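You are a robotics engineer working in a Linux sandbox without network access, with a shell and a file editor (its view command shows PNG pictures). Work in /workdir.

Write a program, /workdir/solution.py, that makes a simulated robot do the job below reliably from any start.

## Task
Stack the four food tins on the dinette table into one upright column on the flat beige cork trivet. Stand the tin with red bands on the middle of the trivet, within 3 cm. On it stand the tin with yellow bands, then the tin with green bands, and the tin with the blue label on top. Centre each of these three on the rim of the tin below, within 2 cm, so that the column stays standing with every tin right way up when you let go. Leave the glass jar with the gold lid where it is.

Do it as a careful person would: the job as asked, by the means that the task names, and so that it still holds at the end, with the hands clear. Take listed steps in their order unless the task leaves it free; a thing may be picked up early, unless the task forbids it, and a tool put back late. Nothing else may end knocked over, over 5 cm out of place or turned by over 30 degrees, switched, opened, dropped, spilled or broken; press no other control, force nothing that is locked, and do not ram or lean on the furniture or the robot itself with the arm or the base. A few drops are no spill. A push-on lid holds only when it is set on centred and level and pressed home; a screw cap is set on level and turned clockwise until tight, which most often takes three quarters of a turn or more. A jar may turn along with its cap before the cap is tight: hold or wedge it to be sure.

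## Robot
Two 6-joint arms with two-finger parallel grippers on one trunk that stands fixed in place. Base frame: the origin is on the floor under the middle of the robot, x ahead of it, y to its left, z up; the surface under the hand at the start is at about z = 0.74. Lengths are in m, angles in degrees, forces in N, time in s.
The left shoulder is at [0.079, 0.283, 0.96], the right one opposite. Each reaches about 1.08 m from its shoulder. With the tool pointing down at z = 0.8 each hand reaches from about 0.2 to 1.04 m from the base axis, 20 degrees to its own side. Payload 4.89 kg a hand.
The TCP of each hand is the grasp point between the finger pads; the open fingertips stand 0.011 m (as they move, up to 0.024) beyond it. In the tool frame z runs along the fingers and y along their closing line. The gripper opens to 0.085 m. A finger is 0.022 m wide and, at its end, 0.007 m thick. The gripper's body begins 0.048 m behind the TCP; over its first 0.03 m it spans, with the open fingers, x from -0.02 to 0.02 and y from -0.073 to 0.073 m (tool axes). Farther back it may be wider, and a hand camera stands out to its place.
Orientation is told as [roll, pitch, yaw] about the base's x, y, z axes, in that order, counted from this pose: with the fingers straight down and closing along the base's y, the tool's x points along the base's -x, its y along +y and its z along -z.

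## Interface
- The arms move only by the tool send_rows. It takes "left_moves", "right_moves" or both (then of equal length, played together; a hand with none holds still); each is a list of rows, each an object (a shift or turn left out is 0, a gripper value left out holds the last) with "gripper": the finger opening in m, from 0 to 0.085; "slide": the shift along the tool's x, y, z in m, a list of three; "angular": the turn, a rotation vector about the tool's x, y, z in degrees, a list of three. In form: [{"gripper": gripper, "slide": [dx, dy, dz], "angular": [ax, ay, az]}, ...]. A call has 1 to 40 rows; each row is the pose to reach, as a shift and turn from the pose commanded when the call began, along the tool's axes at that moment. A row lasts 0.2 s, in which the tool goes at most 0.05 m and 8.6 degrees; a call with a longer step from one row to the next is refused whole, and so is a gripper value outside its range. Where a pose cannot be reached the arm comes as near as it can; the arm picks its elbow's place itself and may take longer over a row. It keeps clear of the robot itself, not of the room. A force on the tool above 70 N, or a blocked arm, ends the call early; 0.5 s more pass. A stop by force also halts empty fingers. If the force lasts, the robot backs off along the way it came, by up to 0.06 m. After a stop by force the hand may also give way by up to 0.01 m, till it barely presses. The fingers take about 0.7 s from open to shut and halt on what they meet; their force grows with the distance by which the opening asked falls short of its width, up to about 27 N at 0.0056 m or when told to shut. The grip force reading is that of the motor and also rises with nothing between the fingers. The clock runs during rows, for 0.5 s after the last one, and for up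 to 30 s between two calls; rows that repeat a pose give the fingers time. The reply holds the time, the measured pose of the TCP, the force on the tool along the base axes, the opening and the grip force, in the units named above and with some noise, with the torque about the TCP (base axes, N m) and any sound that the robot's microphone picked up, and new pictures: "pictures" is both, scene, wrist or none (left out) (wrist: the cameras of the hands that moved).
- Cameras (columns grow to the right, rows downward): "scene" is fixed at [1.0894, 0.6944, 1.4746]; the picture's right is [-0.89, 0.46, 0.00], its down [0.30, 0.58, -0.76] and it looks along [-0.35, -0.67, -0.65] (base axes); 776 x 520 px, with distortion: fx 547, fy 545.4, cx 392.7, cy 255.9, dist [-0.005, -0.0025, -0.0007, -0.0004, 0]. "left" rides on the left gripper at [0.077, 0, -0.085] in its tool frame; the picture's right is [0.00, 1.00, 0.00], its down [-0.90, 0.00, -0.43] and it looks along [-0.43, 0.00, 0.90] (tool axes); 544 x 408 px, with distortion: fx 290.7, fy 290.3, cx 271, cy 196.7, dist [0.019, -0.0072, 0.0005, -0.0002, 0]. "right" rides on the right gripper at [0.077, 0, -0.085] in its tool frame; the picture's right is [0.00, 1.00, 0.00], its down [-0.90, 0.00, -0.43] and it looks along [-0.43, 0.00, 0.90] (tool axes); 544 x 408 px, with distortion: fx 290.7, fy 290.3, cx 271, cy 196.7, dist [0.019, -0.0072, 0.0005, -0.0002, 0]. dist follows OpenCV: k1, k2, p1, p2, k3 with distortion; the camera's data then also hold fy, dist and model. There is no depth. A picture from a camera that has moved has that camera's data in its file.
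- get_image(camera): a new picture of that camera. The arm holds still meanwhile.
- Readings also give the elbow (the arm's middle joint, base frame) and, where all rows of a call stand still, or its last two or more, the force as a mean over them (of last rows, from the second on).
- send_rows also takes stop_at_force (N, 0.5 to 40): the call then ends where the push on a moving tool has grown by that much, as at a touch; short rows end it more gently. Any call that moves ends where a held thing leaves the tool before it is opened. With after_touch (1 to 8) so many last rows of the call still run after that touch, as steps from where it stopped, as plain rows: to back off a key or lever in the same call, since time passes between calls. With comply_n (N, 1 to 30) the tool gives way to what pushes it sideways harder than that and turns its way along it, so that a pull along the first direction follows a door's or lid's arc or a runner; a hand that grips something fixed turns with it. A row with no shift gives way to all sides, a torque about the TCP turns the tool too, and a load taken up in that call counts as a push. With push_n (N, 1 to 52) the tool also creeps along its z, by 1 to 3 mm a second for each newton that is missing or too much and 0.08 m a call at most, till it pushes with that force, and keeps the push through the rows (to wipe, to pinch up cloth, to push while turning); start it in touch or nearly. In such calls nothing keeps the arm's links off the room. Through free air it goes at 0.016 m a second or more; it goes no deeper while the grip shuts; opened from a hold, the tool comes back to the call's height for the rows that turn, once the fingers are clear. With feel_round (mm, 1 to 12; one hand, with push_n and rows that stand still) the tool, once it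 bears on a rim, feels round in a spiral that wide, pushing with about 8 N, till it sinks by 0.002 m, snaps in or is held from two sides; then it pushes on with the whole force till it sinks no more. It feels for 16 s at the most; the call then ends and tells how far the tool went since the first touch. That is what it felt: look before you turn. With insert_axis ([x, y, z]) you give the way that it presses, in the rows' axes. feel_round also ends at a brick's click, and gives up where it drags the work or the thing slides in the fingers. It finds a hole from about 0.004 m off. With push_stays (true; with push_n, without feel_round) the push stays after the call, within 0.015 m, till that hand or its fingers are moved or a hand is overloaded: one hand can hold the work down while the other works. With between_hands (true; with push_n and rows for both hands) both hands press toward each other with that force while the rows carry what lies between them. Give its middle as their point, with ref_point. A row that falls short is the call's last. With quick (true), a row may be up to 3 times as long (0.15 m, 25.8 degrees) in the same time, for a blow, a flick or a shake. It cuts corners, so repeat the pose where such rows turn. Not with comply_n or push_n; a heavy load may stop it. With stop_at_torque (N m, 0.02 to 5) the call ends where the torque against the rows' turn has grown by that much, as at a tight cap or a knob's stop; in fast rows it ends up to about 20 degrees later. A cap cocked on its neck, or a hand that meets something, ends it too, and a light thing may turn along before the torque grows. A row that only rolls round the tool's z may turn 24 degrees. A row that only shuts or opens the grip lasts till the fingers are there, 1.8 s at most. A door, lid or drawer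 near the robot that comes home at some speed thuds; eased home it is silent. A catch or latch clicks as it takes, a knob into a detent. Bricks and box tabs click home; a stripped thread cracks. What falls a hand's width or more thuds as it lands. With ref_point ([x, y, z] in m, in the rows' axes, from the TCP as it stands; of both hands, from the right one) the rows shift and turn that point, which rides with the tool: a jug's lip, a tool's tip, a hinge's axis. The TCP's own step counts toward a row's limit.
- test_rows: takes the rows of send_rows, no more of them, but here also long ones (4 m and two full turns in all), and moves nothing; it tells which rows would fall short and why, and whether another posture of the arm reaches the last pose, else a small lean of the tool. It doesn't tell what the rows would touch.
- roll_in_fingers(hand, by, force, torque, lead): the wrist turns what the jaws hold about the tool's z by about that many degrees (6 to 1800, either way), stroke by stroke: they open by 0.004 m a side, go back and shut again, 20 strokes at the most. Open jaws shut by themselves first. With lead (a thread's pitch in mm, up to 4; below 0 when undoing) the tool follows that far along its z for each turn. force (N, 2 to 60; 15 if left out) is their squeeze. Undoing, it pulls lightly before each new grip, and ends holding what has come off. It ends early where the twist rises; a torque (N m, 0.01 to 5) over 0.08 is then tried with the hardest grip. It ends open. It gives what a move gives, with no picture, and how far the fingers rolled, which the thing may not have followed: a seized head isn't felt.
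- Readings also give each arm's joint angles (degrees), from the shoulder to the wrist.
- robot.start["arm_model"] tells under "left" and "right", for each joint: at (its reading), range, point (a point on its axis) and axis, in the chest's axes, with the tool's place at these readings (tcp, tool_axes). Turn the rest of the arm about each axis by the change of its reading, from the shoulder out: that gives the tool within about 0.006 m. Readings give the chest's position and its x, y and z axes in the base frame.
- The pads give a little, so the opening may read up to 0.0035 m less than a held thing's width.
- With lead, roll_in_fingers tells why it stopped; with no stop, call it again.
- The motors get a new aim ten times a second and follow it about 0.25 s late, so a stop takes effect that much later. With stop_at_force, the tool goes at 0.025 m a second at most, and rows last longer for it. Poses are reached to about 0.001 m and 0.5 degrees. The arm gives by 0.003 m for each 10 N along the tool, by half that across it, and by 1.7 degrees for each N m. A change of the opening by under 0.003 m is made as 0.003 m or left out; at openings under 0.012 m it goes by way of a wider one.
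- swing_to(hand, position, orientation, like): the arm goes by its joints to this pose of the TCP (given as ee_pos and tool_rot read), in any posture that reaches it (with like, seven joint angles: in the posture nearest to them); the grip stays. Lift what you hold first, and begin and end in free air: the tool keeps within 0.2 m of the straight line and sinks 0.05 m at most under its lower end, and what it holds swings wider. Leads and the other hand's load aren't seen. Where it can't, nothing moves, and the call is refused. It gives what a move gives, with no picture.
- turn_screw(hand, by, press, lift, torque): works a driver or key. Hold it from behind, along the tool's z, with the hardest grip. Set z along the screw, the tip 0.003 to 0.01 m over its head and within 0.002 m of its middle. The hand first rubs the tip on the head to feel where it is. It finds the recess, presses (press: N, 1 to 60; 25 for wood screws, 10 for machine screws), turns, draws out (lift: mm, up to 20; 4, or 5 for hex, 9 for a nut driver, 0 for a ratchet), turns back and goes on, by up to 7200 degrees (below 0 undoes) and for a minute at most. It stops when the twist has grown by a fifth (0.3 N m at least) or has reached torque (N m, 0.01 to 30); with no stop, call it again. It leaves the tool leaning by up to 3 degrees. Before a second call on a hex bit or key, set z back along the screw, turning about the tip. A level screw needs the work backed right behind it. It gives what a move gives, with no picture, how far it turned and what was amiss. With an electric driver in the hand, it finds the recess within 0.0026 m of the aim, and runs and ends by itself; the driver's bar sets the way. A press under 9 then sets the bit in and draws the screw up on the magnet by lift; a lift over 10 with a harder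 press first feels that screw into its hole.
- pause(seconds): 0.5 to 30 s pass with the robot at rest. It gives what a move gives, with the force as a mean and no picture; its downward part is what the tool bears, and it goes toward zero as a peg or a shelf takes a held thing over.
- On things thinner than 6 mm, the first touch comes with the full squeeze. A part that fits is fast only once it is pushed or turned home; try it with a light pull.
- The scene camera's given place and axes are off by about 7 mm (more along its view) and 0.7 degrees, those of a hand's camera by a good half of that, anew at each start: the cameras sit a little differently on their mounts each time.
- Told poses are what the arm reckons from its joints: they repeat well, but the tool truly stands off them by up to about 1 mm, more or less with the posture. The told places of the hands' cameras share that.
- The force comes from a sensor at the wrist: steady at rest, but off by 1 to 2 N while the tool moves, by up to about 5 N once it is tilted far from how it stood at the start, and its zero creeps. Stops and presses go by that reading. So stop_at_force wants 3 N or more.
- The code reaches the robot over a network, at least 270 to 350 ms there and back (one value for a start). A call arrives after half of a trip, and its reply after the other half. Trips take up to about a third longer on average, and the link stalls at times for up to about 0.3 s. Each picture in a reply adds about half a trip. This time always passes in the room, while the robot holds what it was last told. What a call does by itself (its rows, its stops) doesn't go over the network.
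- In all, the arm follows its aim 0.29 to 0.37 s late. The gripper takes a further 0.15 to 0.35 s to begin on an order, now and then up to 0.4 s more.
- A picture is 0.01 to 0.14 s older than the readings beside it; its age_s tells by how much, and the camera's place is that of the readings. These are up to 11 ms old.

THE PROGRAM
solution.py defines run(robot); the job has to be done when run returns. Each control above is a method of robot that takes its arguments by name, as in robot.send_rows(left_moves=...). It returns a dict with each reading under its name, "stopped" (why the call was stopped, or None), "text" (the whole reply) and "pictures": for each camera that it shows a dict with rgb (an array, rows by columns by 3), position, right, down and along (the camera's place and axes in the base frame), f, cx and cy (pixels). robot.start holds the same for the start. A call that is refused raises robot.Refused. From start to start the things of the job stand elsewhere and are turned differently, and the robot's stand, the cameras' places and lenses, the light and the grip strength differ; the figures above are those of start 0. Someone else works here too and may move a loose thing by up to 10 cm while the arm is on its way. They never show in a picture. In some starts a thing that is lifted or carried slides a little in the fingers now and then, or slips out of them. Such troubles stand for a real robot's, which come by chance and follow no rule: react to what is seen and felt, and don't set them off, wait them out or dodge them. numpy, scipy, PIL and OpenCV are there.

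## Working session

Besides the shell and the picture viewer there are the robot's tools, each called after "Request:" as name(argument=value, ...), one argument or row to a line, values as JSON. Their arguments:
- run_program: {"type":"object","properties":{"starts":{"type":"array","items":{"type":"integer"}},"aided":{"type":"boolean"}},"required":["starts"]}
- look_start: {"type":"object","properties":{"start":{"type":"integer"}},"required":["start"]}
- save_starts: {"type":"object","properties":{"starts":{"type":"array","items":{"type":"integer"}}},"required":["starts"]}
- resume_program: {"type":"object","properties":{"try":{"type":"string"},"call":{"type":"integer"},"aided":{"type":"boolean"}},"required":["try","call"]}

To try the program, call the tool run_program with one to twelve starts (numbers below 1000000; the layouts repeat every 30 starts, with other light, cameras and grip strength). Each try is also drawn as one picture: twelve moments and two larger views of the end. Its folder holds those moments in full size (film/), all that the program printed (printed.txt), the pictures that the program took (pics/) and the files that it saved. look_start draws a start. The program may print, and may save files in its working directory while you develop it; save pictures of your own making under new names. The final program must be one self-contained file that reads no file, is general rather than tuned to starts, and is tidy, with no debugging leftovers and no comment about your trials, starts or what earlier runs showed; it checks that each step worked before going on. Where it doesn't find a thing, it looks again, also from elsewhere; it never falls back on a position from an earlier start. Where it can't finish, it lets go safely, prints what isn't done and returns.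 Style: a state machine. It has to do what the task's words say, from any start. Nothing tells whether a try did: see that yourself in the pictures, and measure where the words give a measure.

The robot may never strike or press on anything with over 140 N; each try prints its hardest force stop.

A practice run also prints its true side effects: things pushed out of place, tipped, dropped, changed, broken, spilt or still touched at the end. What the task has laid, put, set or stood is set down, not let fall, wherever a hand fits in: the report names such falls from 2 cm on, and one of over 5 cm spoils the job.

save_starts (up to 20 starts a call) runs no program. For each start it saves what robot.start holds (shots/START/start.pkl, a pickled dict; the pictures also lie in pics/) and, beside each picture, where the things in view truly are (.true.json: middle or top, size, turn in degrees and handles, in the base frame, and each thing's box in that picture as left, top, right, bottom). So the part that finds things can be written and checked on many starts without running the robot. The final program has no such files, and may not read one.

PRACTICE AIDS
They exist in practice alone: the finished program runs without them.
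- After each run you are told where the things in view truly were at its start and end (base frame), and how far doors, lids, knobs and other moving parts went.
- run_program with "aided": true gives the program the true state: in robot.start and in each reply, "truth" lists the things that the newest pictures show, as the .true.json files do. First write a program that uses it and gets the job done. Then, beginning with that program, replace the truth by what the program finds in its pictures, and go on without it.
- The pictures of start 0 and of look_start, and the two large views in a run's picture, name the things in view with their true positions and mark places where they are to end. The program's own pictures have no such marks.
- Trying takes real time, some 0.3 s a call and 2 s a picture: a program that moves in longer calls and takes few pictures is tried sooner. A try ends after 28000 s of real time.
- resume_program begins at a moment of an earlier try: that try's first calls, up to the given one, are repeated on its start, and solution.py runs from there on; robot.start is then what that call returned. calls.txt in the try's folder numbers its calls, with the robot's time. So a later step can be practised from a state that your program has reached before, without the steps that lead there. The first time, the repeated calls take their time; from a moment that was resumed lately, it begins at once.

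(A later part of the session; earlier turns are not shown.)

View /workdir/dev/a.png

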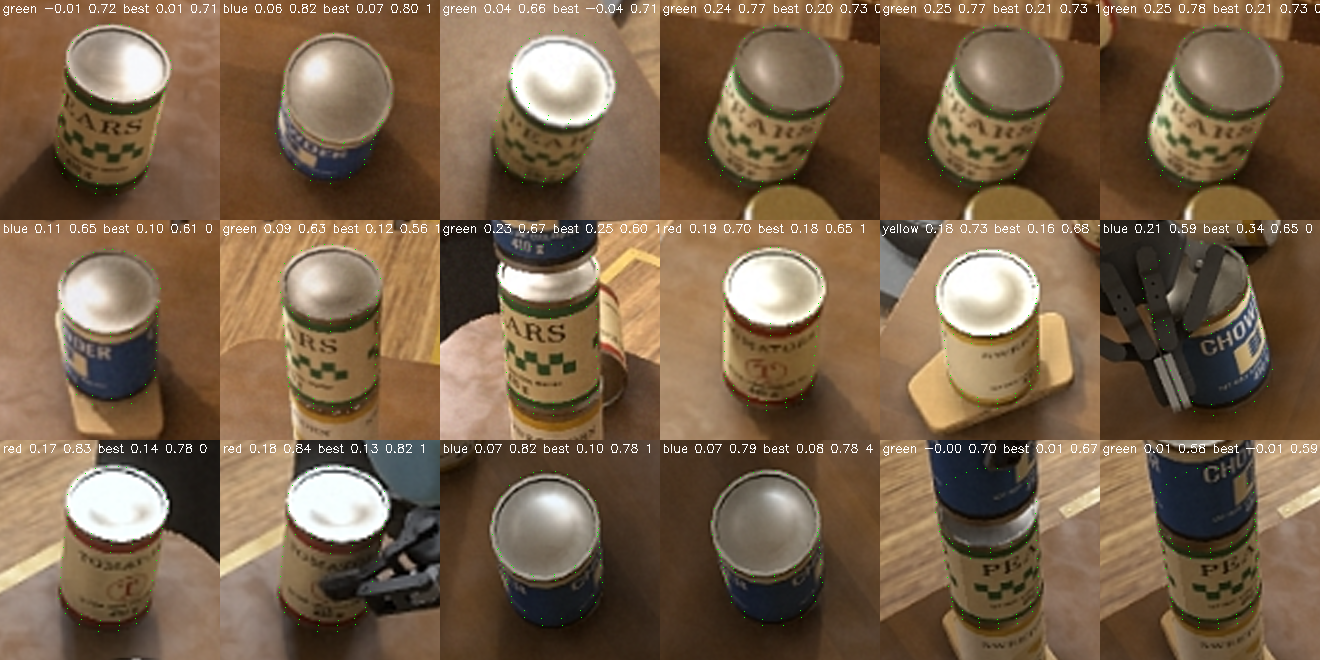

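```bash
cd /workdir/dev && ls -la && cat head.py && cat motion.py
```

```text
total 667884
drwxr-xr-x 2 agent agent      4096 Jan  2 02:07 .
drwxr-xr-x 7 agent agent      4096 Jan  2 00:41 ..
-rw-r--r-- 1 agent agent   1190071 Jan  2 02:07 a.png
-rw-r--r-- 1 agent agent      4530 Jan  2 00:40 aided.py
-rw-r--r-- 1 agent agent   2104830 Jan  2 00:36 b.png
-rw-r--r-- 1 agent agent      4638 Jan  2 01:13 collect.py
-rw-r--r-- 1 agent agent       560 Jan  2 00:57 common.py
-rw-r--r-- 1 agent agent       798 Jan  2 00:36 crops.py
-rw-r--r-- 1 agent agent 661229220 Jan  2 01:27 data.pkl
-rw-r--r-- 1 agent agent      2419 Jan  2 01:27 data.py
-rw-r--r-- 1 agent agent      1560 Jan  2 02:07 ev.py
-rw-r--r-- 1 agent agent    204778 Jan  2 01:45 ev1.pkl
-rw-r--r-- 1 agent agent      1878 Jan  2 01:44 ev1.py
-rw-r--r-- 1 agent agent      2661 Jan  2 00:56 fit_pads.py
-rw-r--r-- 1 agent agent      1942 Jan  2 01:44 head.py
-rw-r--r-- 1 agent agent   3713256 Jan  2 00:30 m0.png
-rw-r--r-- 1 agent agent   3847475 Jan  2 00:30 m12.png
-rw-r--r-- 1 agent agent   3692576 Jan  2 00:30 m18.png
-rw-r--r-- 1 agent agent   3883065 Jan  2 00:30 m24.png
-rw-r--r-- 1 agent agent   3909710 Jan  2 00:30 m6.png
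-rw-r--r-- 1 agent agent       655 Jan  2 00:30 mont.py
-rw-r--r-- 1 agent agent     11057 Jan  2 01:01 motion.py
-rw-r--r-- 1 agent agent       410 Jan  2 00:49 show.py
-rw-r--r-- 1 agent agent      1557 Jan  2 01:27 stats.py
-rw-r--r-- 1 agent agent       721 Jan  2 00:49 t1.py
-rw-r--r-- 1 agent agent      1917 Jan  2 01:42 t2.py
-rw-r--r-- 1 agent agent       657 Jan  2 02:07 t3.py
-rw-r--r-- 1 agent agent      1282 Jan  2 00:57 unwrap.py
-rw-r--r-- 1 agent agent      2205 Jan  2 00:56 view.py
-rw-r--r-- 1 agent agent      4692 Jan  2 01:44 vis1.py
-rw-r--r-- 1 agent agent      9428 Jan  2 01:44 vis2.py
import itertools
from dataclasses import dataclass, field

import cv2
import numpy as np
from scipy.spatial import ConvexHull
from scipy.spatial.transform import Rotation

TABLE_Z = 0.74
TIN_R, TIN_H = 0.037, 0.11
TRIVET_H, JAR_H = 0.012, 0.10
ORDER = ("red", "yellow", "green", "blue")
OPEN = 0.085
UP = np.array([0.0, 0.0, 1.0])


def unit(v):
    return v / (np.linalg.norm(v, axis=-1, keepdims=True) + 1e-12)


def level(angle):
    """Level unit vectors at these headings."""
    return np.stack([np.cos(angle), np.sin(angle), np.zeros_like(angle)], -1)


def heading_of(v):
    return np.arctan2(v[..., 1], v[..., 0])


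def wrapped(angle):
    return (angle + np.pi) % (2 * np.pi) - np.pi


def apart(a, b):
    """Level distance between points."""
    return np.hypot(a[..., 0] - b[..., 0], a[..., 1] - b[..., 1])


def half_height(axis):
    """Height of a tin's middle over its lowest point."""
    rise = np.minimum(np.abs(axis[..., 2]), 1)
    return TIN_H / 2 * rise + 0.96 * TIN_R * np.sqrt(1 - rise ** 2)


@dataclass
class Thing:
    """A thing's middle, its axis (a tin's points to its lid) and how far off the middle may be."""
    name: str
    centre: np.ndarray
    axis: np.ndarray = field(default_factory=UP.copy)
    doubt: float = 0.0

    @property
    def upright(self):
        return self.axis[2] > 0.98

    @property
    def on_end(self):
        return abs(self.axis[2]) > 0.98

    @property
    def top(self):
        return self.centre[2] + {"trivet": TRIVET_H / 2, "jar": JAR_H / 2}.get(self.name, half_height(self.axis))

    def cylinders(self):
        """Upright cylinders (x, y, bottom, top, radius) that hold the thing."""
        radius, shifts = (TIN_R, [0]) if self.on_end else (0.046 if self.name == "trivet" else 0.04, [-0.033, 0, 0.033])
        return [(*(self.centre + shift * self.axis)[:2], 2 * self.centre[2] - self.top, self.top, radius + self.doubt)
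                for shift in shifts]


# ---------------------------------------------------------------- arms
# A pose is [x, y, z, heading, lean]: the fingers close along a level line, and point
# straight down at lean 0 and ever more along the heading as the lean grows.

BLOCKED = 100.0
TOOL_DOWN = np.diag([-1.0, 1.0, -1.0])
HAND_BALLS = np.array(
    [[0, side * y, z, r] for side in (-1, 1) for y, z, r in
     [(0.045, 0.001, 0.013), (0.050, -0.022, 0.016), (0.054, -0.045, 0.021), (0.050, -0.070, 0.025)]]
    + [[0, 0, -0.085, 0.037], [0, 0, -0.13, 0.043], [0, 0, -0.185, 0.045], [0, 0, -0.25, 0.055],
       [0.085, 0, -0.095, 0.026], [-0.048, 0, -0.095, 0.034]])
# The angles between the fingers and a tin's axis at which it can be held.
SLANTS = np.radians([0, 10, 20, 30, 38, 44, 50, 56, 90, 135, -20, -30, -44, -50, -56, -90, -135])
BACK_OFF = 0.08
LIFT = 0.03


def axes_of(poses):
    """The tool's axes, as columns."""
    ahead, lean = level(poses[..., 3]), poses[..., 4, None]
    x, z = -np.cos(lean) * ahead - np.sin(lean) * UP, np.sin(lean) * ahead - np.cos(lean) * UP
    return np.stack([x, level(poses[..., 3] + np.pi / 2), z], -1)


def shifted(poses, back=0.0, up=0.0):
    out = np.array(poses, float)
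    out[..., :3] += up * UP - back * axes_of(out)[..., 2]
    return out


def ramp(value, easy, limit):
    """A cost: 0 on the easy side, rising to 1 at the limit, and over BLOCKED beyond it."""
    part = np.maximum((value - easy) / (limit - easy), 0)
    return np.where(part > 1, BLOCKED * part, part ** 2)


def gap(side, over):
    """Distance from a cylinder, given how far out of its wall and of its ends a point is."""
    return np.hypot(np.maximum(side, 0), np.maximum(over, 0)) + np.minimum(np.maximum(side, over), 0)


def seat(slant):
    """How far from a tin's middle, along its axis, the TCP goes so that the palm clears the rim."""
    cos, sin = np.cos(slant), np.abs(np.sin(slant))
    depth = np.minimum(0.032, (0.04 - TIN_R * sin) / np.maximum(np.abs(cos), 0.1))
    return np.where(np.abs(cos) < 0.1, 0, np.sign(cos) * (TIN_H / 2 - depth))


@dataclass
class Load:
    """A held tin's middle and axis, in the tool's axes."""
    centre: np.ndarray
    axis: np.ndarray

    def at(self, poses):
        axes = axes_of(poses)
        return poses[..., :3] + axes @ self.centre, axes @ self.axis


class Arm:
    def __init__(self, robot, side):
        self.robot, self.side = robot, side
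        model = robot.start["arm_model"][side]
        joints, across = np.array(model["point"]), np.array(model["axis"][1])
        self.base = joints[0] + robot.start["chest position"]
        self.upper = np.linalg.norm(np.cross(joints[3] - joints[1], across))
        self.fore = np.linalg.norm(np.cross(joints[4] - joints[3], across))
        self.offset = (joints[5] - joints[0]) @ across
        self.wrist = abs((joints[6] - joints[5]) @ model["axis"][5])
        self.tool = (model["tcp"] - joints[5]) @ model["tool_axes"][2]
        self.note(robot.start)

    def note(self, reply):
        turn = Rotation.from_euler("xyz", reply[self.side + "_tool_rot"], degrees=True)
        self.position, self.axes = np.array(reply[self.side + "_ee_pos"]), turn.as_matrix() @ TOOL_DOWN
        self.width = reply[self.side + "_grip_width"]
        lean = np.arctan2(-self.axes[2, 0], -self.axes[2, 2])
        self.pose = self.unwound(np.r_[self.position, heading_of(self.axes[:, 1]) - np.pi / 2, lean])

    # -- kinematics

    def wrist_at(self, poses):
        """The wrist's hub, the heading of the arm's plane, the link to the hub and the last joint's angle."""
        axes = axes_of(poses)
        hub = poses[..., :3] - self.tool * axes[..., 2]
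        plane = heading_of(hub - self.base) - np.arcsin(self.offset / np.maximum(apart(hub, self.base), 0.15))
        link = np.cross(axes[..., 2], level(plane + np.pi / 2))
        return hub, plane, link, np.arctan2(-(axes[..., 1] * link).sum(-1), -(axes[..., 0] * link).sum(-1))

    def unwound(self, poses):
        """The same poses, with headings that run on without a jump within the last joint's range."""
        _, plane, _, roll = self.wrist_at(poses)
        poses[..., 3] = plane + roll + wrapped(poses[..., 3] - plane - roll)
        return poses

    def body(self, poses):
        """Balls (centres, radii) that hold the arm at these poses, and the cost of its posture."""
        hub, plane, link, roll = self.wrist_at(poses)
        out, across = level(plane), level(plane + np.pi / 2)
        knuckle = hub - self.wrist * unit(link)
        tip = knuckle - self.offset * across
        ahead, rise = ((tip - self.base) * out).sum(-1), tip[..., 2] - self.base[2]
        span = np.hypot(ahead, rise)
        slope = np.arctan2(rise, ahead) + np.arccos(np.clip(
            (span ** 2 + self.upper ** 2 - self.fore ** 2) / (2 * span * self.upper), -1, 1))
        elbow = self.base + self.upper * (np.cos(slope)[..., None] * out + np.sin(slope)[..., None] * UP)
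        links = [(elbow + self.offset * across, 0.07), (elbow, 0.07), (tip, 0.06), (knuckle, 0.055),
                 ((tip + knuckle) / 2, 0.045), ((hub + knuckle) / 2, 0.045)]
        links += [(elbow + k * (tip - elbow), 0.048) for k in (0.2, 0.4, 0.6, 0.8)]
        hand = poses[..., None, :3] + HAND_BALLS[:, :3] @ np.swapaxes(axes_of(poses), -1, -2)
        centres = np.concatenate([hand, np.stack([centre for centre, _ in links], -2)], -2)
        cost = (ramp(self.upper + self.fore - span, 0.04, 0.0006) + ramp(ahead, 0.28, 0.18)
                + ramp(np.abs(roll), 2.3, 2.95) + ramp(np.linalg.norm(link, axis=-1), 0.6, 0.35)
                + ramp(hub[..., 0], 0.3, 0.2) + ramp(np.abs(poses[..., 4]), 0.9, 1.25))
        return centres, np.r_[HAND_BALLS[:, 3], [radius for _, radius in links]], cost

    def strain(self, poses, cylinders, load=None):
        """The cost of each pose, from its posture and from how near it comes to things."""
        centres, radii, cost = self.body(poses)
        height = centres[..., 2]
        room = (height - radii).min(-1) - TABLE_Z + 0.008
        for x, y, low, high, radius in cylinders:
            side = np.hypot(centres[..., 0] - x, centres[..., 1] - y) - radius
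            room = np.minimum(room, (gap(side, np.maximum(height - high, low - height)) - radii).min(-1))
        cost = cost + 3 * ramp(room, 0.045, 0.005)
        if load is not None:
            middle, axis = load.at(poses)
            half, wide = half_height(axis), TIN_R + 0.03 * np.hypot(axis[..., 0], axis[..., 1])
            room = 2 * (middle[..., 2] - half - TABLE_Z)
            for x, y, low, high, radius in cylinders:
                over = np.maximum(middle[..., 2] - high, low - middle[..., 2]) - half
                room = np.minimum(room, gap(apart(middle, np.array([x, y])) - radius - wide, 2 * over))
            cost = cost + 3 * ramp(room, 0.04, 0.005)
        return cost

    # -- planning

    def holds(self, tin, cylinders):
        """For each slant, the easiest pose in which the fingers are round the tin, and its cost."""
        tilt = np.arccos(np.clip(tin.axis[2], -1, 1))
        if abs(tin.axis[2]) > 0.98:
            headings = heading_of(tin.centre - self.base) + np.radians(np.arange(-180, 180, 10))
            tilts = np.full(len(headings), np.pi * round(tilt / np.pi))
        else:
            headings, tilts = heading_of(tin.axis) + np.array([0, np.pi]), np.array([tilt, -tilt])
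        poses = np.zeros((len(SLANTS), len(headings), 5))
        poses[..., :3] = (tin.centre + seat(SLANTS)[:, None] * tin.axis)[:, None]
        poses[..., 3], poses[..., 4] = headings, wrapped(SLANTS[:, None] - tilts)
        poses = self.unwound(poses)
        near = np.stack([poses, shifted(poses, BACK_OFF / 2), shifted(poses, BACK_OFF), shifted(poses, up=LIFT)])
        cost = self.strain(near, cylinders).max(0) + 0.1 * (poses[..., 3] - heading_of(tin.centre - self.base)) ** 2
        return cost.min(1), poses[np.arange(len(SLANTS)), cost.argmin(1)]

    def route(self, goal, cylinders, load=None, hazard=None):
        """A smooth, clear path from here to the goal, or None. hazard(middles, feet) is a load's cost per metre."""
        random = np.random.default_rng(0)
        blend = np.stack([np.interp(np.linspace(0, 4, 41), np.arange(5), row) for row in np.eye(5)], 1)
        for _ in range(3):
            blend[1:-1] = (blend[:-2] + blend[1:-1] + blend[2:]) / 3
        pool = np.repeat(np.linspace(self.pose, goal, 5)[None], 240, 0)
        pool[120:, 1:4, 2] = max(self.pose[2], goal[2]) + random.uniform(0, 0.3, (120, 1))
        pool[1:, 1:4, :2] += random.normal(0, 0.1, (239, 1, 2))
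        for spread in (0.06, 0.04, 0.03, 0.02, 0.015, 0.01, 0.005, 0):
            paths = blend @ pool
            change = np.diff(paths, axis=1)
            steps = np.linalg.norm(change[..., :3], axis=-1)
            effort = steps + 0.05 * np.abs(change[..., 3:]).sum(-1)
            strain = self.strain(paths, cylinders, load)
            total = (effort * (1 + 2 * (strain[:, 1:] + strain[:, :-1]))).sum(1) + 10 * (steps ** 2).sum(1)
            if load is not None:
                middle, axis = load.at(paths[:, 1:])
                total += (hazard(middle, middle[..., 2] - half_height(axis)) * effort).sum(1)
            order = np.argsort(total)[:12]
            pool = np.repeat(pool[order], 12, 0)
            noise = random.normal(0, spread, (len(pool), 3, 5)) * [1, 1, 0.7, 3, 2 * (load is None)]
            noise[::12] = 0
            pool[:, 1:4] += noise
        strain = strain[order[0]]
        return paths[order[0]] if strain.max() < max(BLOCKED, 1.1 * strain[0], 1.1 * strain[-1]) else None

    # -- moving

    def send(self, rows, **options):
        reply = self.robot.send_rows(**{self.side + "_moves": rows}, **options)
        self.note(reply)
        return reply

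    def grip(self, width, **options):
        return self.send([{"gripper": width}], **options)

    def follow(self, path, stride, **options):
        """Go along the path by at most stride a row, easing in and out unless feeling for a touch."""
        path = np.vstack([self.pose, path])
        change = np.diff(path, axis=0)
        need = np.maximum(np.linalg.norm(change[:, :3], axis=1) / stride,
                          np.linalg.norm(change[:, 3:], axis=1) / min(3 * stride, 0.12))
        marks = np.r_[0, np.cumsum(need + 1e-9)]
        pace = np.ones(int(np.ceil(marks[-1])))
        if "stop_at_force" not in options:
            pace = np.r_[np.convolve(pace, np.ones(3)), 0]
        stops = np.cumsum(pace) / pace.sum() * marks[-1]
        poses = np.stack([np.interp(stops, marks, column) for column in path.T], 1)
        for part in np.array_split(poses, -(-len(poses) // 40)):
            slides = (part[:, :3] - self.position) @ self.axes
            turns = Rotation.from_matrix(self.axes.T @ axes_of(part)).as_rotvec(degrees=True)
            reply = self.send([{"slide": s.tolist(), "angular": t.tolist()} for s, t in zip(slides, turns)], **options)
            if reply["stopped"]:
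                break
        return reply
```

```bash
cd /workdir/dev && cat vis1.py && cat vis2.py
```

```text
# ---------------------------------------------------------------- pictures

CAMERA_AT = np.array([0.077, 0.0, -0.085])
CAMERA_AXES = unit(np.array([[0, 1, 0], [-0.903, 0, -0.43], [-0.43, 0, 0.903]])).T
# Edges of one open finger's pad, in the tool's axes: (from, to, weight, bounds its pale side).
PAD_EDGES = [((0.011, 0.0439, -0.0256), (0.011, 0.0439, 0.0067), 1.0, True),
             ((0.011, 0.0492, -0.0026), (0.011, 0.0492, -0.0256), 1.0, True),
             ((0.011, 0.0492, -0.0266), (0.011, 0.0439, -0.0266), 0.4, False),
             ((0.007, 0.0492, -0.0265), (0.007, 0.0439, -0.0265), 0.4, True),
             ((0.008, 0.0429, 0.0117), (0.008, 0.0482, 0.0117), 0.4, False),
             ((-0.0105, 0.0425, -0.0246), (-0.0105, 0.0425, 0.0057), 0.7, False)]


class View:
    """One picture with its camera: maps points to pixels and colours."""

    def __init__(self, picture, position, axes):
        self.position, self.axes = np.asarray(position, float), axes
        self.focal = np.array([picture["f"], picture.get("fy", picture["f"])])
        self.middle = np.array([picture["cx"], picture["cy"]])
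        self.dist = picture.get("dist", np.zeros(5))
        self.rgb = np.asarray(picture["rgb"], np.float32)
        self.shades = {}

    def shade(self, blur):
        """The blurred picture in logarithms, so that a step between two colours is the same in any light."""
        if blur not in self.shades:
            self.shades[blur] = np.log(cv2.GaussianBlur(self.rgb, (0, 0), blur) + 12)
        return self.shades[blur]

    def pixels(self, points):
        local = ((points - self.position) @ self.axes).astype(np.float32)
        depth = np.maximum(local[..., 2], 1e-3)
        x, y = (local[..., 0] / depth).clip(-3, 3), (local[..., 1] / depth).clip(-3, 3)
        k1, k2, p1, p2 = map(float, self.dist[:4])
        r2 = np.minimum(x * x + y * y, 2)
        gain = 1 + r2 * (k1 + k2 * r2)
        return np.stack([x * gain + 2 * p1 * x * y + p2 * (r2 + 2 * x * x),
                         y * gain + 2 * p2 * x * y + p1 * (r2 + 2 * y * y)], -1) * self.focal + self.middle

    def shows(self, pixels):
        return ((pixels > 1) & (pixels < np.array(self.rgb.shape[1::-1]) - 2)).all(-1)

    def pixel_size(self, point):
        return np.linalg.norm(point - self.position, axis=-1) / self.focal[0]


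def sample(image, pixels):
    flat = pixels.reshape(-1, 2).astype(np.float32)
    rows = np.resize(flat, (-(-len(flat) // 512), 512, 2))
    values = cv2.remap(image, rows, None, cv2.INTER_LINEAR, borderMode=cv2.BORDER_REPLICATE)
    return values.reshape(-1, *image.shape[2:])[:len(flat)].reshape(pixels.shape[:-1] + image.shape[2:])


def climb(score, start, spans, stages, count=120):
    """Maximise score(candidates, blur) round start; stages holds (share of the spans, blur) from coarse to fine."""
    random, best = np.random.default_rng(0), np.array(start, float)
    spread = np.diag(np.asarray(spans, float))
    for blur in stages:
        trials = best + np.vstack([np.zeros(len(best)), random.normal(size=(count, len(best))) @ spread])
        values = score(trials, blur)
        order = np.argsort(-values)[:count // 12]
        best, away = trials[order[0]], trials[order] - trials[order[0]]
        spread = np.linalg.cholesky(away.T @ away / len(order) + 0.06 * spread.T @ spread).T
    return best, values[order[0]]


def camera_mount(picture):
    """A hand camera's true place and axes on its tool, from where it shows the open fingers."""
    view = View(picture, CAMERA_AT, CAMERA_AXES)
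    edges = [np.linspace(a, b, 9)[::side] * [1, side, 1] for side in (-1, 1) for a, b, _, _ in PAD_EDGES]
    weights, pale = (np.tile([edge[k] for edge in PAD_EDGES], 2)[:, None] for k in (2, 3))

    def turns(trials):
        return Rotation.from_rotvec(np.outer(trials[:, 3], CAMERA_AXES[:, 2])).as_matrix()

    def score(trials, blur):
        seen = (np.array(edges) - CAMERA_AT - trials[:, None, None, :3]) @ turns(trials)[:, None] + CAMERA_AT
        pixels = view.pixels(seen)
        middle = (pixels[..., 1:, :] + pixels[..., :-1, :]) / 2
        across = blur * unit(np.diff(pixels, axis=-2))[..., ::-1] * [1, -1]
        step = sample(view.shade(blur), middle - across) - sample(view.shade(blur), middle + across)
        step = np.where(pale, step.mean(-1), np.linalg.norm(step, axis=-1) / 1.7)
        return (np.tanh(step / 0.4) * weights).mean((1, 2))

    coarse = np.array(list(itertools.product(*[np.linspace(-0.011, 0.011, 19)] * 3, [0])))
    best, _ = climb(score, coarse[score(coarse, 2).argmax()], [0.001, 0.001, 0.001, 0.007], [2, 1, 1, 1, 1, 1])
    return CAMERA_AT + best[:3], turns(best[None])[0] @ CAMERA_AXES


# A thing is known by its borders: pairs of points, one on each side of a border, between
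# which a named tint falls off ("edge" stands for any change of colour).

LABEL_R = 0.0357
TOP_BAND, LOW_BAND = (0.094, 0.1026), (0.0055, 0.0118)
TRIVET_CORNERS = np.array([[-0.070, -0.025], [0.018, -0.042], [0.072, -0.015], [0.066, 0.033], [-0.052, 0.038]])


def tint(kind, colours):
    """How strongly these (logarithmic) colours show a tint: about 1 in full, 0 for wood and bare label."""
    warm, sunny = colours[..., 0] - colours[..., 1], colours[..., 1] - colours[..., 2]
    if kind == "bright":
        return colours.mean(-1) / 0.6
    if kind == "red":
        return np.maximum(warm - 0.7 * sunny - 0.05, 0) / 0.55
    if kind == "yellow":
        return np.maximum(sunny - 1.3 * np.abs(warm - 0.12) - 0.2, 0) / 0.45
    if kind == "green":
        return np.maximum(np.minimum(0.08 - warm, sunny + 0.05), 0) / 0.3
    if kind == "blue":
        return np.maximum(0.15 - warm - sunny, 0) / 0.5
    if kind == "gold":
        return (sunny - 1.5 * np.abs(warm - 0.1)) / 0.3
    return np.minimum(warm, sunny + 0.15) / 0.25


class Can:
    """Points on cylinders with these middles and axes, by their angle from the side that faces the eye."""

    def __init__(self, centre, axis, eye, height):
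        self.foot, self.axis = (centre - height / 2 * axis)[:, None], axis[:, None]
        self.rise = ((eye - centre) * axis).sum(-1)[:, None]
        aside = eye - centre - self.rise * axis
        self.front = unit(aside)[:, None]
        self.flank = np.cross(self.axis, self.front)
        self.limb = np.arccos(np.minimum(TIN_R / (np.linalg.norm(aside, axis=-1) + 1e-9), 1))[:, None]

    def at(self, radius, angle, height):
        x, y, z = (np.asarray(v)[..., None] for v in (radius * np.cos(angle), radius * np.sin(angle), height))
        return self.foot + x * self.front + y * self.flank + z * self.axis


def tin_borders(name, centre, axis, eye, reach, share):
    can = Can(centre, axis, eye, TIN_H)
    front, thin = 0.85 * can.limb * share, np.minimum(reach, 0.003)

    def ring(height, step, kind, weight, radius=LABEL_R):
        return can.at(radius, front, height + step), can.at(radius, front, height - step), kind, weight

    def flank(side, kind, weight):
        angle, height = side * can.limb + 0 * share, 0.053 + 0.037 * share
        return can.at(LABEL_R - reach, angle, height), can.at(LABEL_R + reach, angle, height), kind, weight

    if name == "blue":
        yield ring(TOP_BAND[0], -reach, name, 1.0)
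        yield from (ring(TOP_BAND[0], reach, "bright", 0.5), ring(TOP_BAND[1], -reach, "bright", 0.5),
                    ring(LOW_BAND[1], thin, name, 0.6), ring(LOW_BAND[1], thin, "bright", 0.3))
    else:
        yield ring(TOP_BAND[0], reach, name, 1.0)
        yield from (ring(TOP_BAND[1], -reach, name, 0.8), ring(LOW_BAND[1], -thin, name, 0.7),
                    ring(LOW_BAND[0], thin, name, 0.4))
    for side in (-1, 1):
        yield flank(side, name if name == "blue" else "bright", 0.35)
        yield flank(side, "edge", 0.5)
    yield from (ring(TIN_H, -reach, "edge", 0.3, TIN_R), ring(0, reach, "edge", 0.2, TIN_R))
    end, open_to_view = TIN_H * (can.rise > 0), np.abs(can.rise) > TIN_H / 2
    for side in (-1, 1):
        angle = np.pi + side * (np.pi - can.limb) * (0.5 + 0.45 * share)
        yield can.at(TIN_R - reach, angle, end), can.at(TIN_R + reach, angle, end), "edge", 0.6 * open_to_view


def jar_borders(name, centre, axis, eye, reach, share):
    can = Can(centre, axis, eye, JAR_H)
    front, lid, body = 0.8 * can.limb * share, 0.031, 0.034
    yield can.at(body, front, 0.076), can.at(lid - 0.008, front, JAR_H), "orange", 1.0
    yield can.at(lid, front, 0.087 + reach), can.at(lid, front, 0.087 - reach), "gold", 0.7
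    for side in (-1, 1):
        angle = np.pi + side * (np.pi - can.limb) * (0.5 + 0.45 * share)
        inner, outer = can.at(lid - reach, angle, JAR_H), can.at(lid + reach, angle, JAR_H)
        yield from ((inner, outer, "gold", 0.7), (inner, outer, "edge", 0.5))
        angle, height = side * can.limb + 0 * share, 0.045 + 0.03 * share
        yield can.at(body - reach, angle, height), can.at(body + reach, angle, height), "edge", 0.5
        yield can.at(body, side * (0.45 + 0.4 * share) * can.limb, 0.073), can.at(body + 0.01, angle, height), "orange", 0.5


def trivet_borders(name, centre, axis, eye, reach, share):
    plane = np.stack([axis, np.cross(UP, axis)], 1)
    for a, b in zip(TRIVET_CORNERS, np.roll(TRIVET_CORNERS, -1, 0)):
        edge = (centre + TRIVET_H / 2 * UP)[:, None] + ((a + b) / 2 + np.outer(0.4 * share, b - a)) @ plane
        out = (unit(b - a)[::-1] * [1, -1] @ plane)[:, None] * np.asarray(reach)[..., None]
        yield from ((edge - out, edge + out, "bright", 0.7), (edge - out, edge + out, "edge", 0.4))
        yield edge - 0.012 * unit(out), edge + 0.014 * unit(out), "bright", 0.4


def borders(view, name, centre, axis, reach, count):
    model = {"trivet": trivet_borders, "jar": jar_borders}.get(name, tin_borders)
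    return model(name, centre, axis, view.position, reach, np.linspace(-1, 1, count) * (count > 1))


def evidence(view, inner, outer, kind):
    """How well each pair of points shows its border (-1 to 1), and how well the picture can tell (0 to 1)."""
    near, far = view.pixels(inner), view.pixels(outer)
    a, b = sample(view.shade(0.7), near), sample(view.shade(0.7), far)
    step = np.linalg.norm(a - b, axis=-1) / 0.5 if kind == "edge" else 1.5 * (tint(kind, a) - tint(kind, b))
    return np.tanh(step), view.shows(near) * view.shows(far) * np.minimum(np.linalg.norm(near - far, axis=-1) / 2, 1)


def likeness(view, name, centre, axis, reach, count=7, clear=None):
    """For each candidate: how well its tints show, how well its outline shows, and how much of it can be told."""
    sums = np.zeros((2, 3, len(centre)))
    for k, (inner, outer, kind, weight) in enumerate(borders(view, name, centre, axis, reach, count)):
        shown, told = evidence(view, inner, outer, kind)
        told = weight * told * (1 if clear is None else clear[k])
        sums[int(kind == "edge")] += [(told * shown).mean(-1), told.mean(-1), (weight + 0 * told).mean(-1)]
    tints, outline = sums[:, 0] / (0.85 * sums[:, 1] + 0.15 * sums[:, 2])
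    return tints, outline, sums[0, 1] / sums[0, 2]


def in_the_clear(view, thing, balls, count):
    """Which of a thing's border points are not behind one of these balls (x, y, z, radius)."""
    clear, rays = [], balls[:, :3] - view.position
    for inner, _, _, _ in borders(view, thing.name, thing.centre[None], thing.axis[None], 0.001, count):
        sight = inner[0] - view.position
        along = unit(sight) @ rays.T
        hit = ((rays ** 2).sum(-1) - along ** 2 < balls[:, 3] ** 2) & (along > 0)
        clear.append(~(hit & (along < np.linalg.norm(sight, axis=-1)[:, None])).any(-1))
    return clear


@dataclass
class Sighting:
    thing: Thing
    tints: float
    outline: float
    told: float

    @property
    def score(self):
        return 0.6 * self.tints + 0.4 * self.outline


def fit(view, thing, shifts, turns, balls):
    """Fit a thing to a picture, letting it shift by about these vectors and turn by about these."""
    shifts, turns = np.reshape(shifts, (-1, 3)), np.reshape(turns, (-1, 3))
    size = view.pixel_size(thing.centre)

    def place(trials):
        turn = Rotation.from_rotvec(trials[:, len(shifts):] @ turns)
        return thing.centre + trials[:, :len(shifts)] @ shifts, turn.apply(thing.axis)

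    def score(trials, reach):
        tints, outline, _ = likeness(view, thing.name, *place(trials), reach, 9, clear)
        return 0.6 * tints + 0.4 * outline - 0.002 * (trials ** 2).sum(1)

    clear, fine = in_the_clear(view, thing, balls, 9), min(1.3 * size, 0.004)
    free = len(shifts) + len(turns)
    best, _ = climb(score, np.zeros(free), np.ones(free), np.geomspace(0.004, fine, 2 + free), 60 * free)
    centre, axis = place(best[None])
    found = Thing(thing.name, centre[0], axis[0])
    marks = likeness(view, thing.name, centre, axis, np.clip(2 * size, 0.0015, 0.004), 9, in_the_clear(view, found, balls, 9))
    return Sighting(found, *(float(mark[0]) for mark in marks))


def sweep(view, name, spots, axes, count):
    """The best few candidates, well apart, among all these spots with all these axes."""
    spots = spots[view.shows(view.pixels(spots))]
    centre, axis = np.repeat(spots, len(axes), 0), np.tile(axes, (len(spots), 1))
    if not len(spots):
        return []
    inner, outer, kind, _ = next(borders(view, name, centre, axis, 0.004, 1))
    first = evidence(view, inner, outer, kind)[0][:, 0]
    keep = np.argsort(-first)[:min(30000, max(1, (first > 0.15).sum()))]
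    for columns, quota in ((2, 2000), (5, 300)):
        tints, outline, _ = likeness(view, name, centre[keep], axis[keep], 0.004, columns)
        keep = keep[np.argsort(-0.7 * tints - 0.3 * outline)[:quota]]
    found = []
    while len(keep) and len(found) < count:
        found.append(Thing(name, centre[keep[0]], axis[keep[0]]))
        keep = keep[np.linalg.norm(centre[keep] - centre[keep[0]], axis=1) > 0.025]
    return found


def spots_at(height, step, low=(0.25, -0.6), high=(1.25, 0.6)):
    x, y = np.meshgrid(np.arange(low[0], high[0], step), np.arange(low[1], high[1], step))
    return np.stack([x.ravel(), y.ravel(), np.full(x.size, height)], 1)
```

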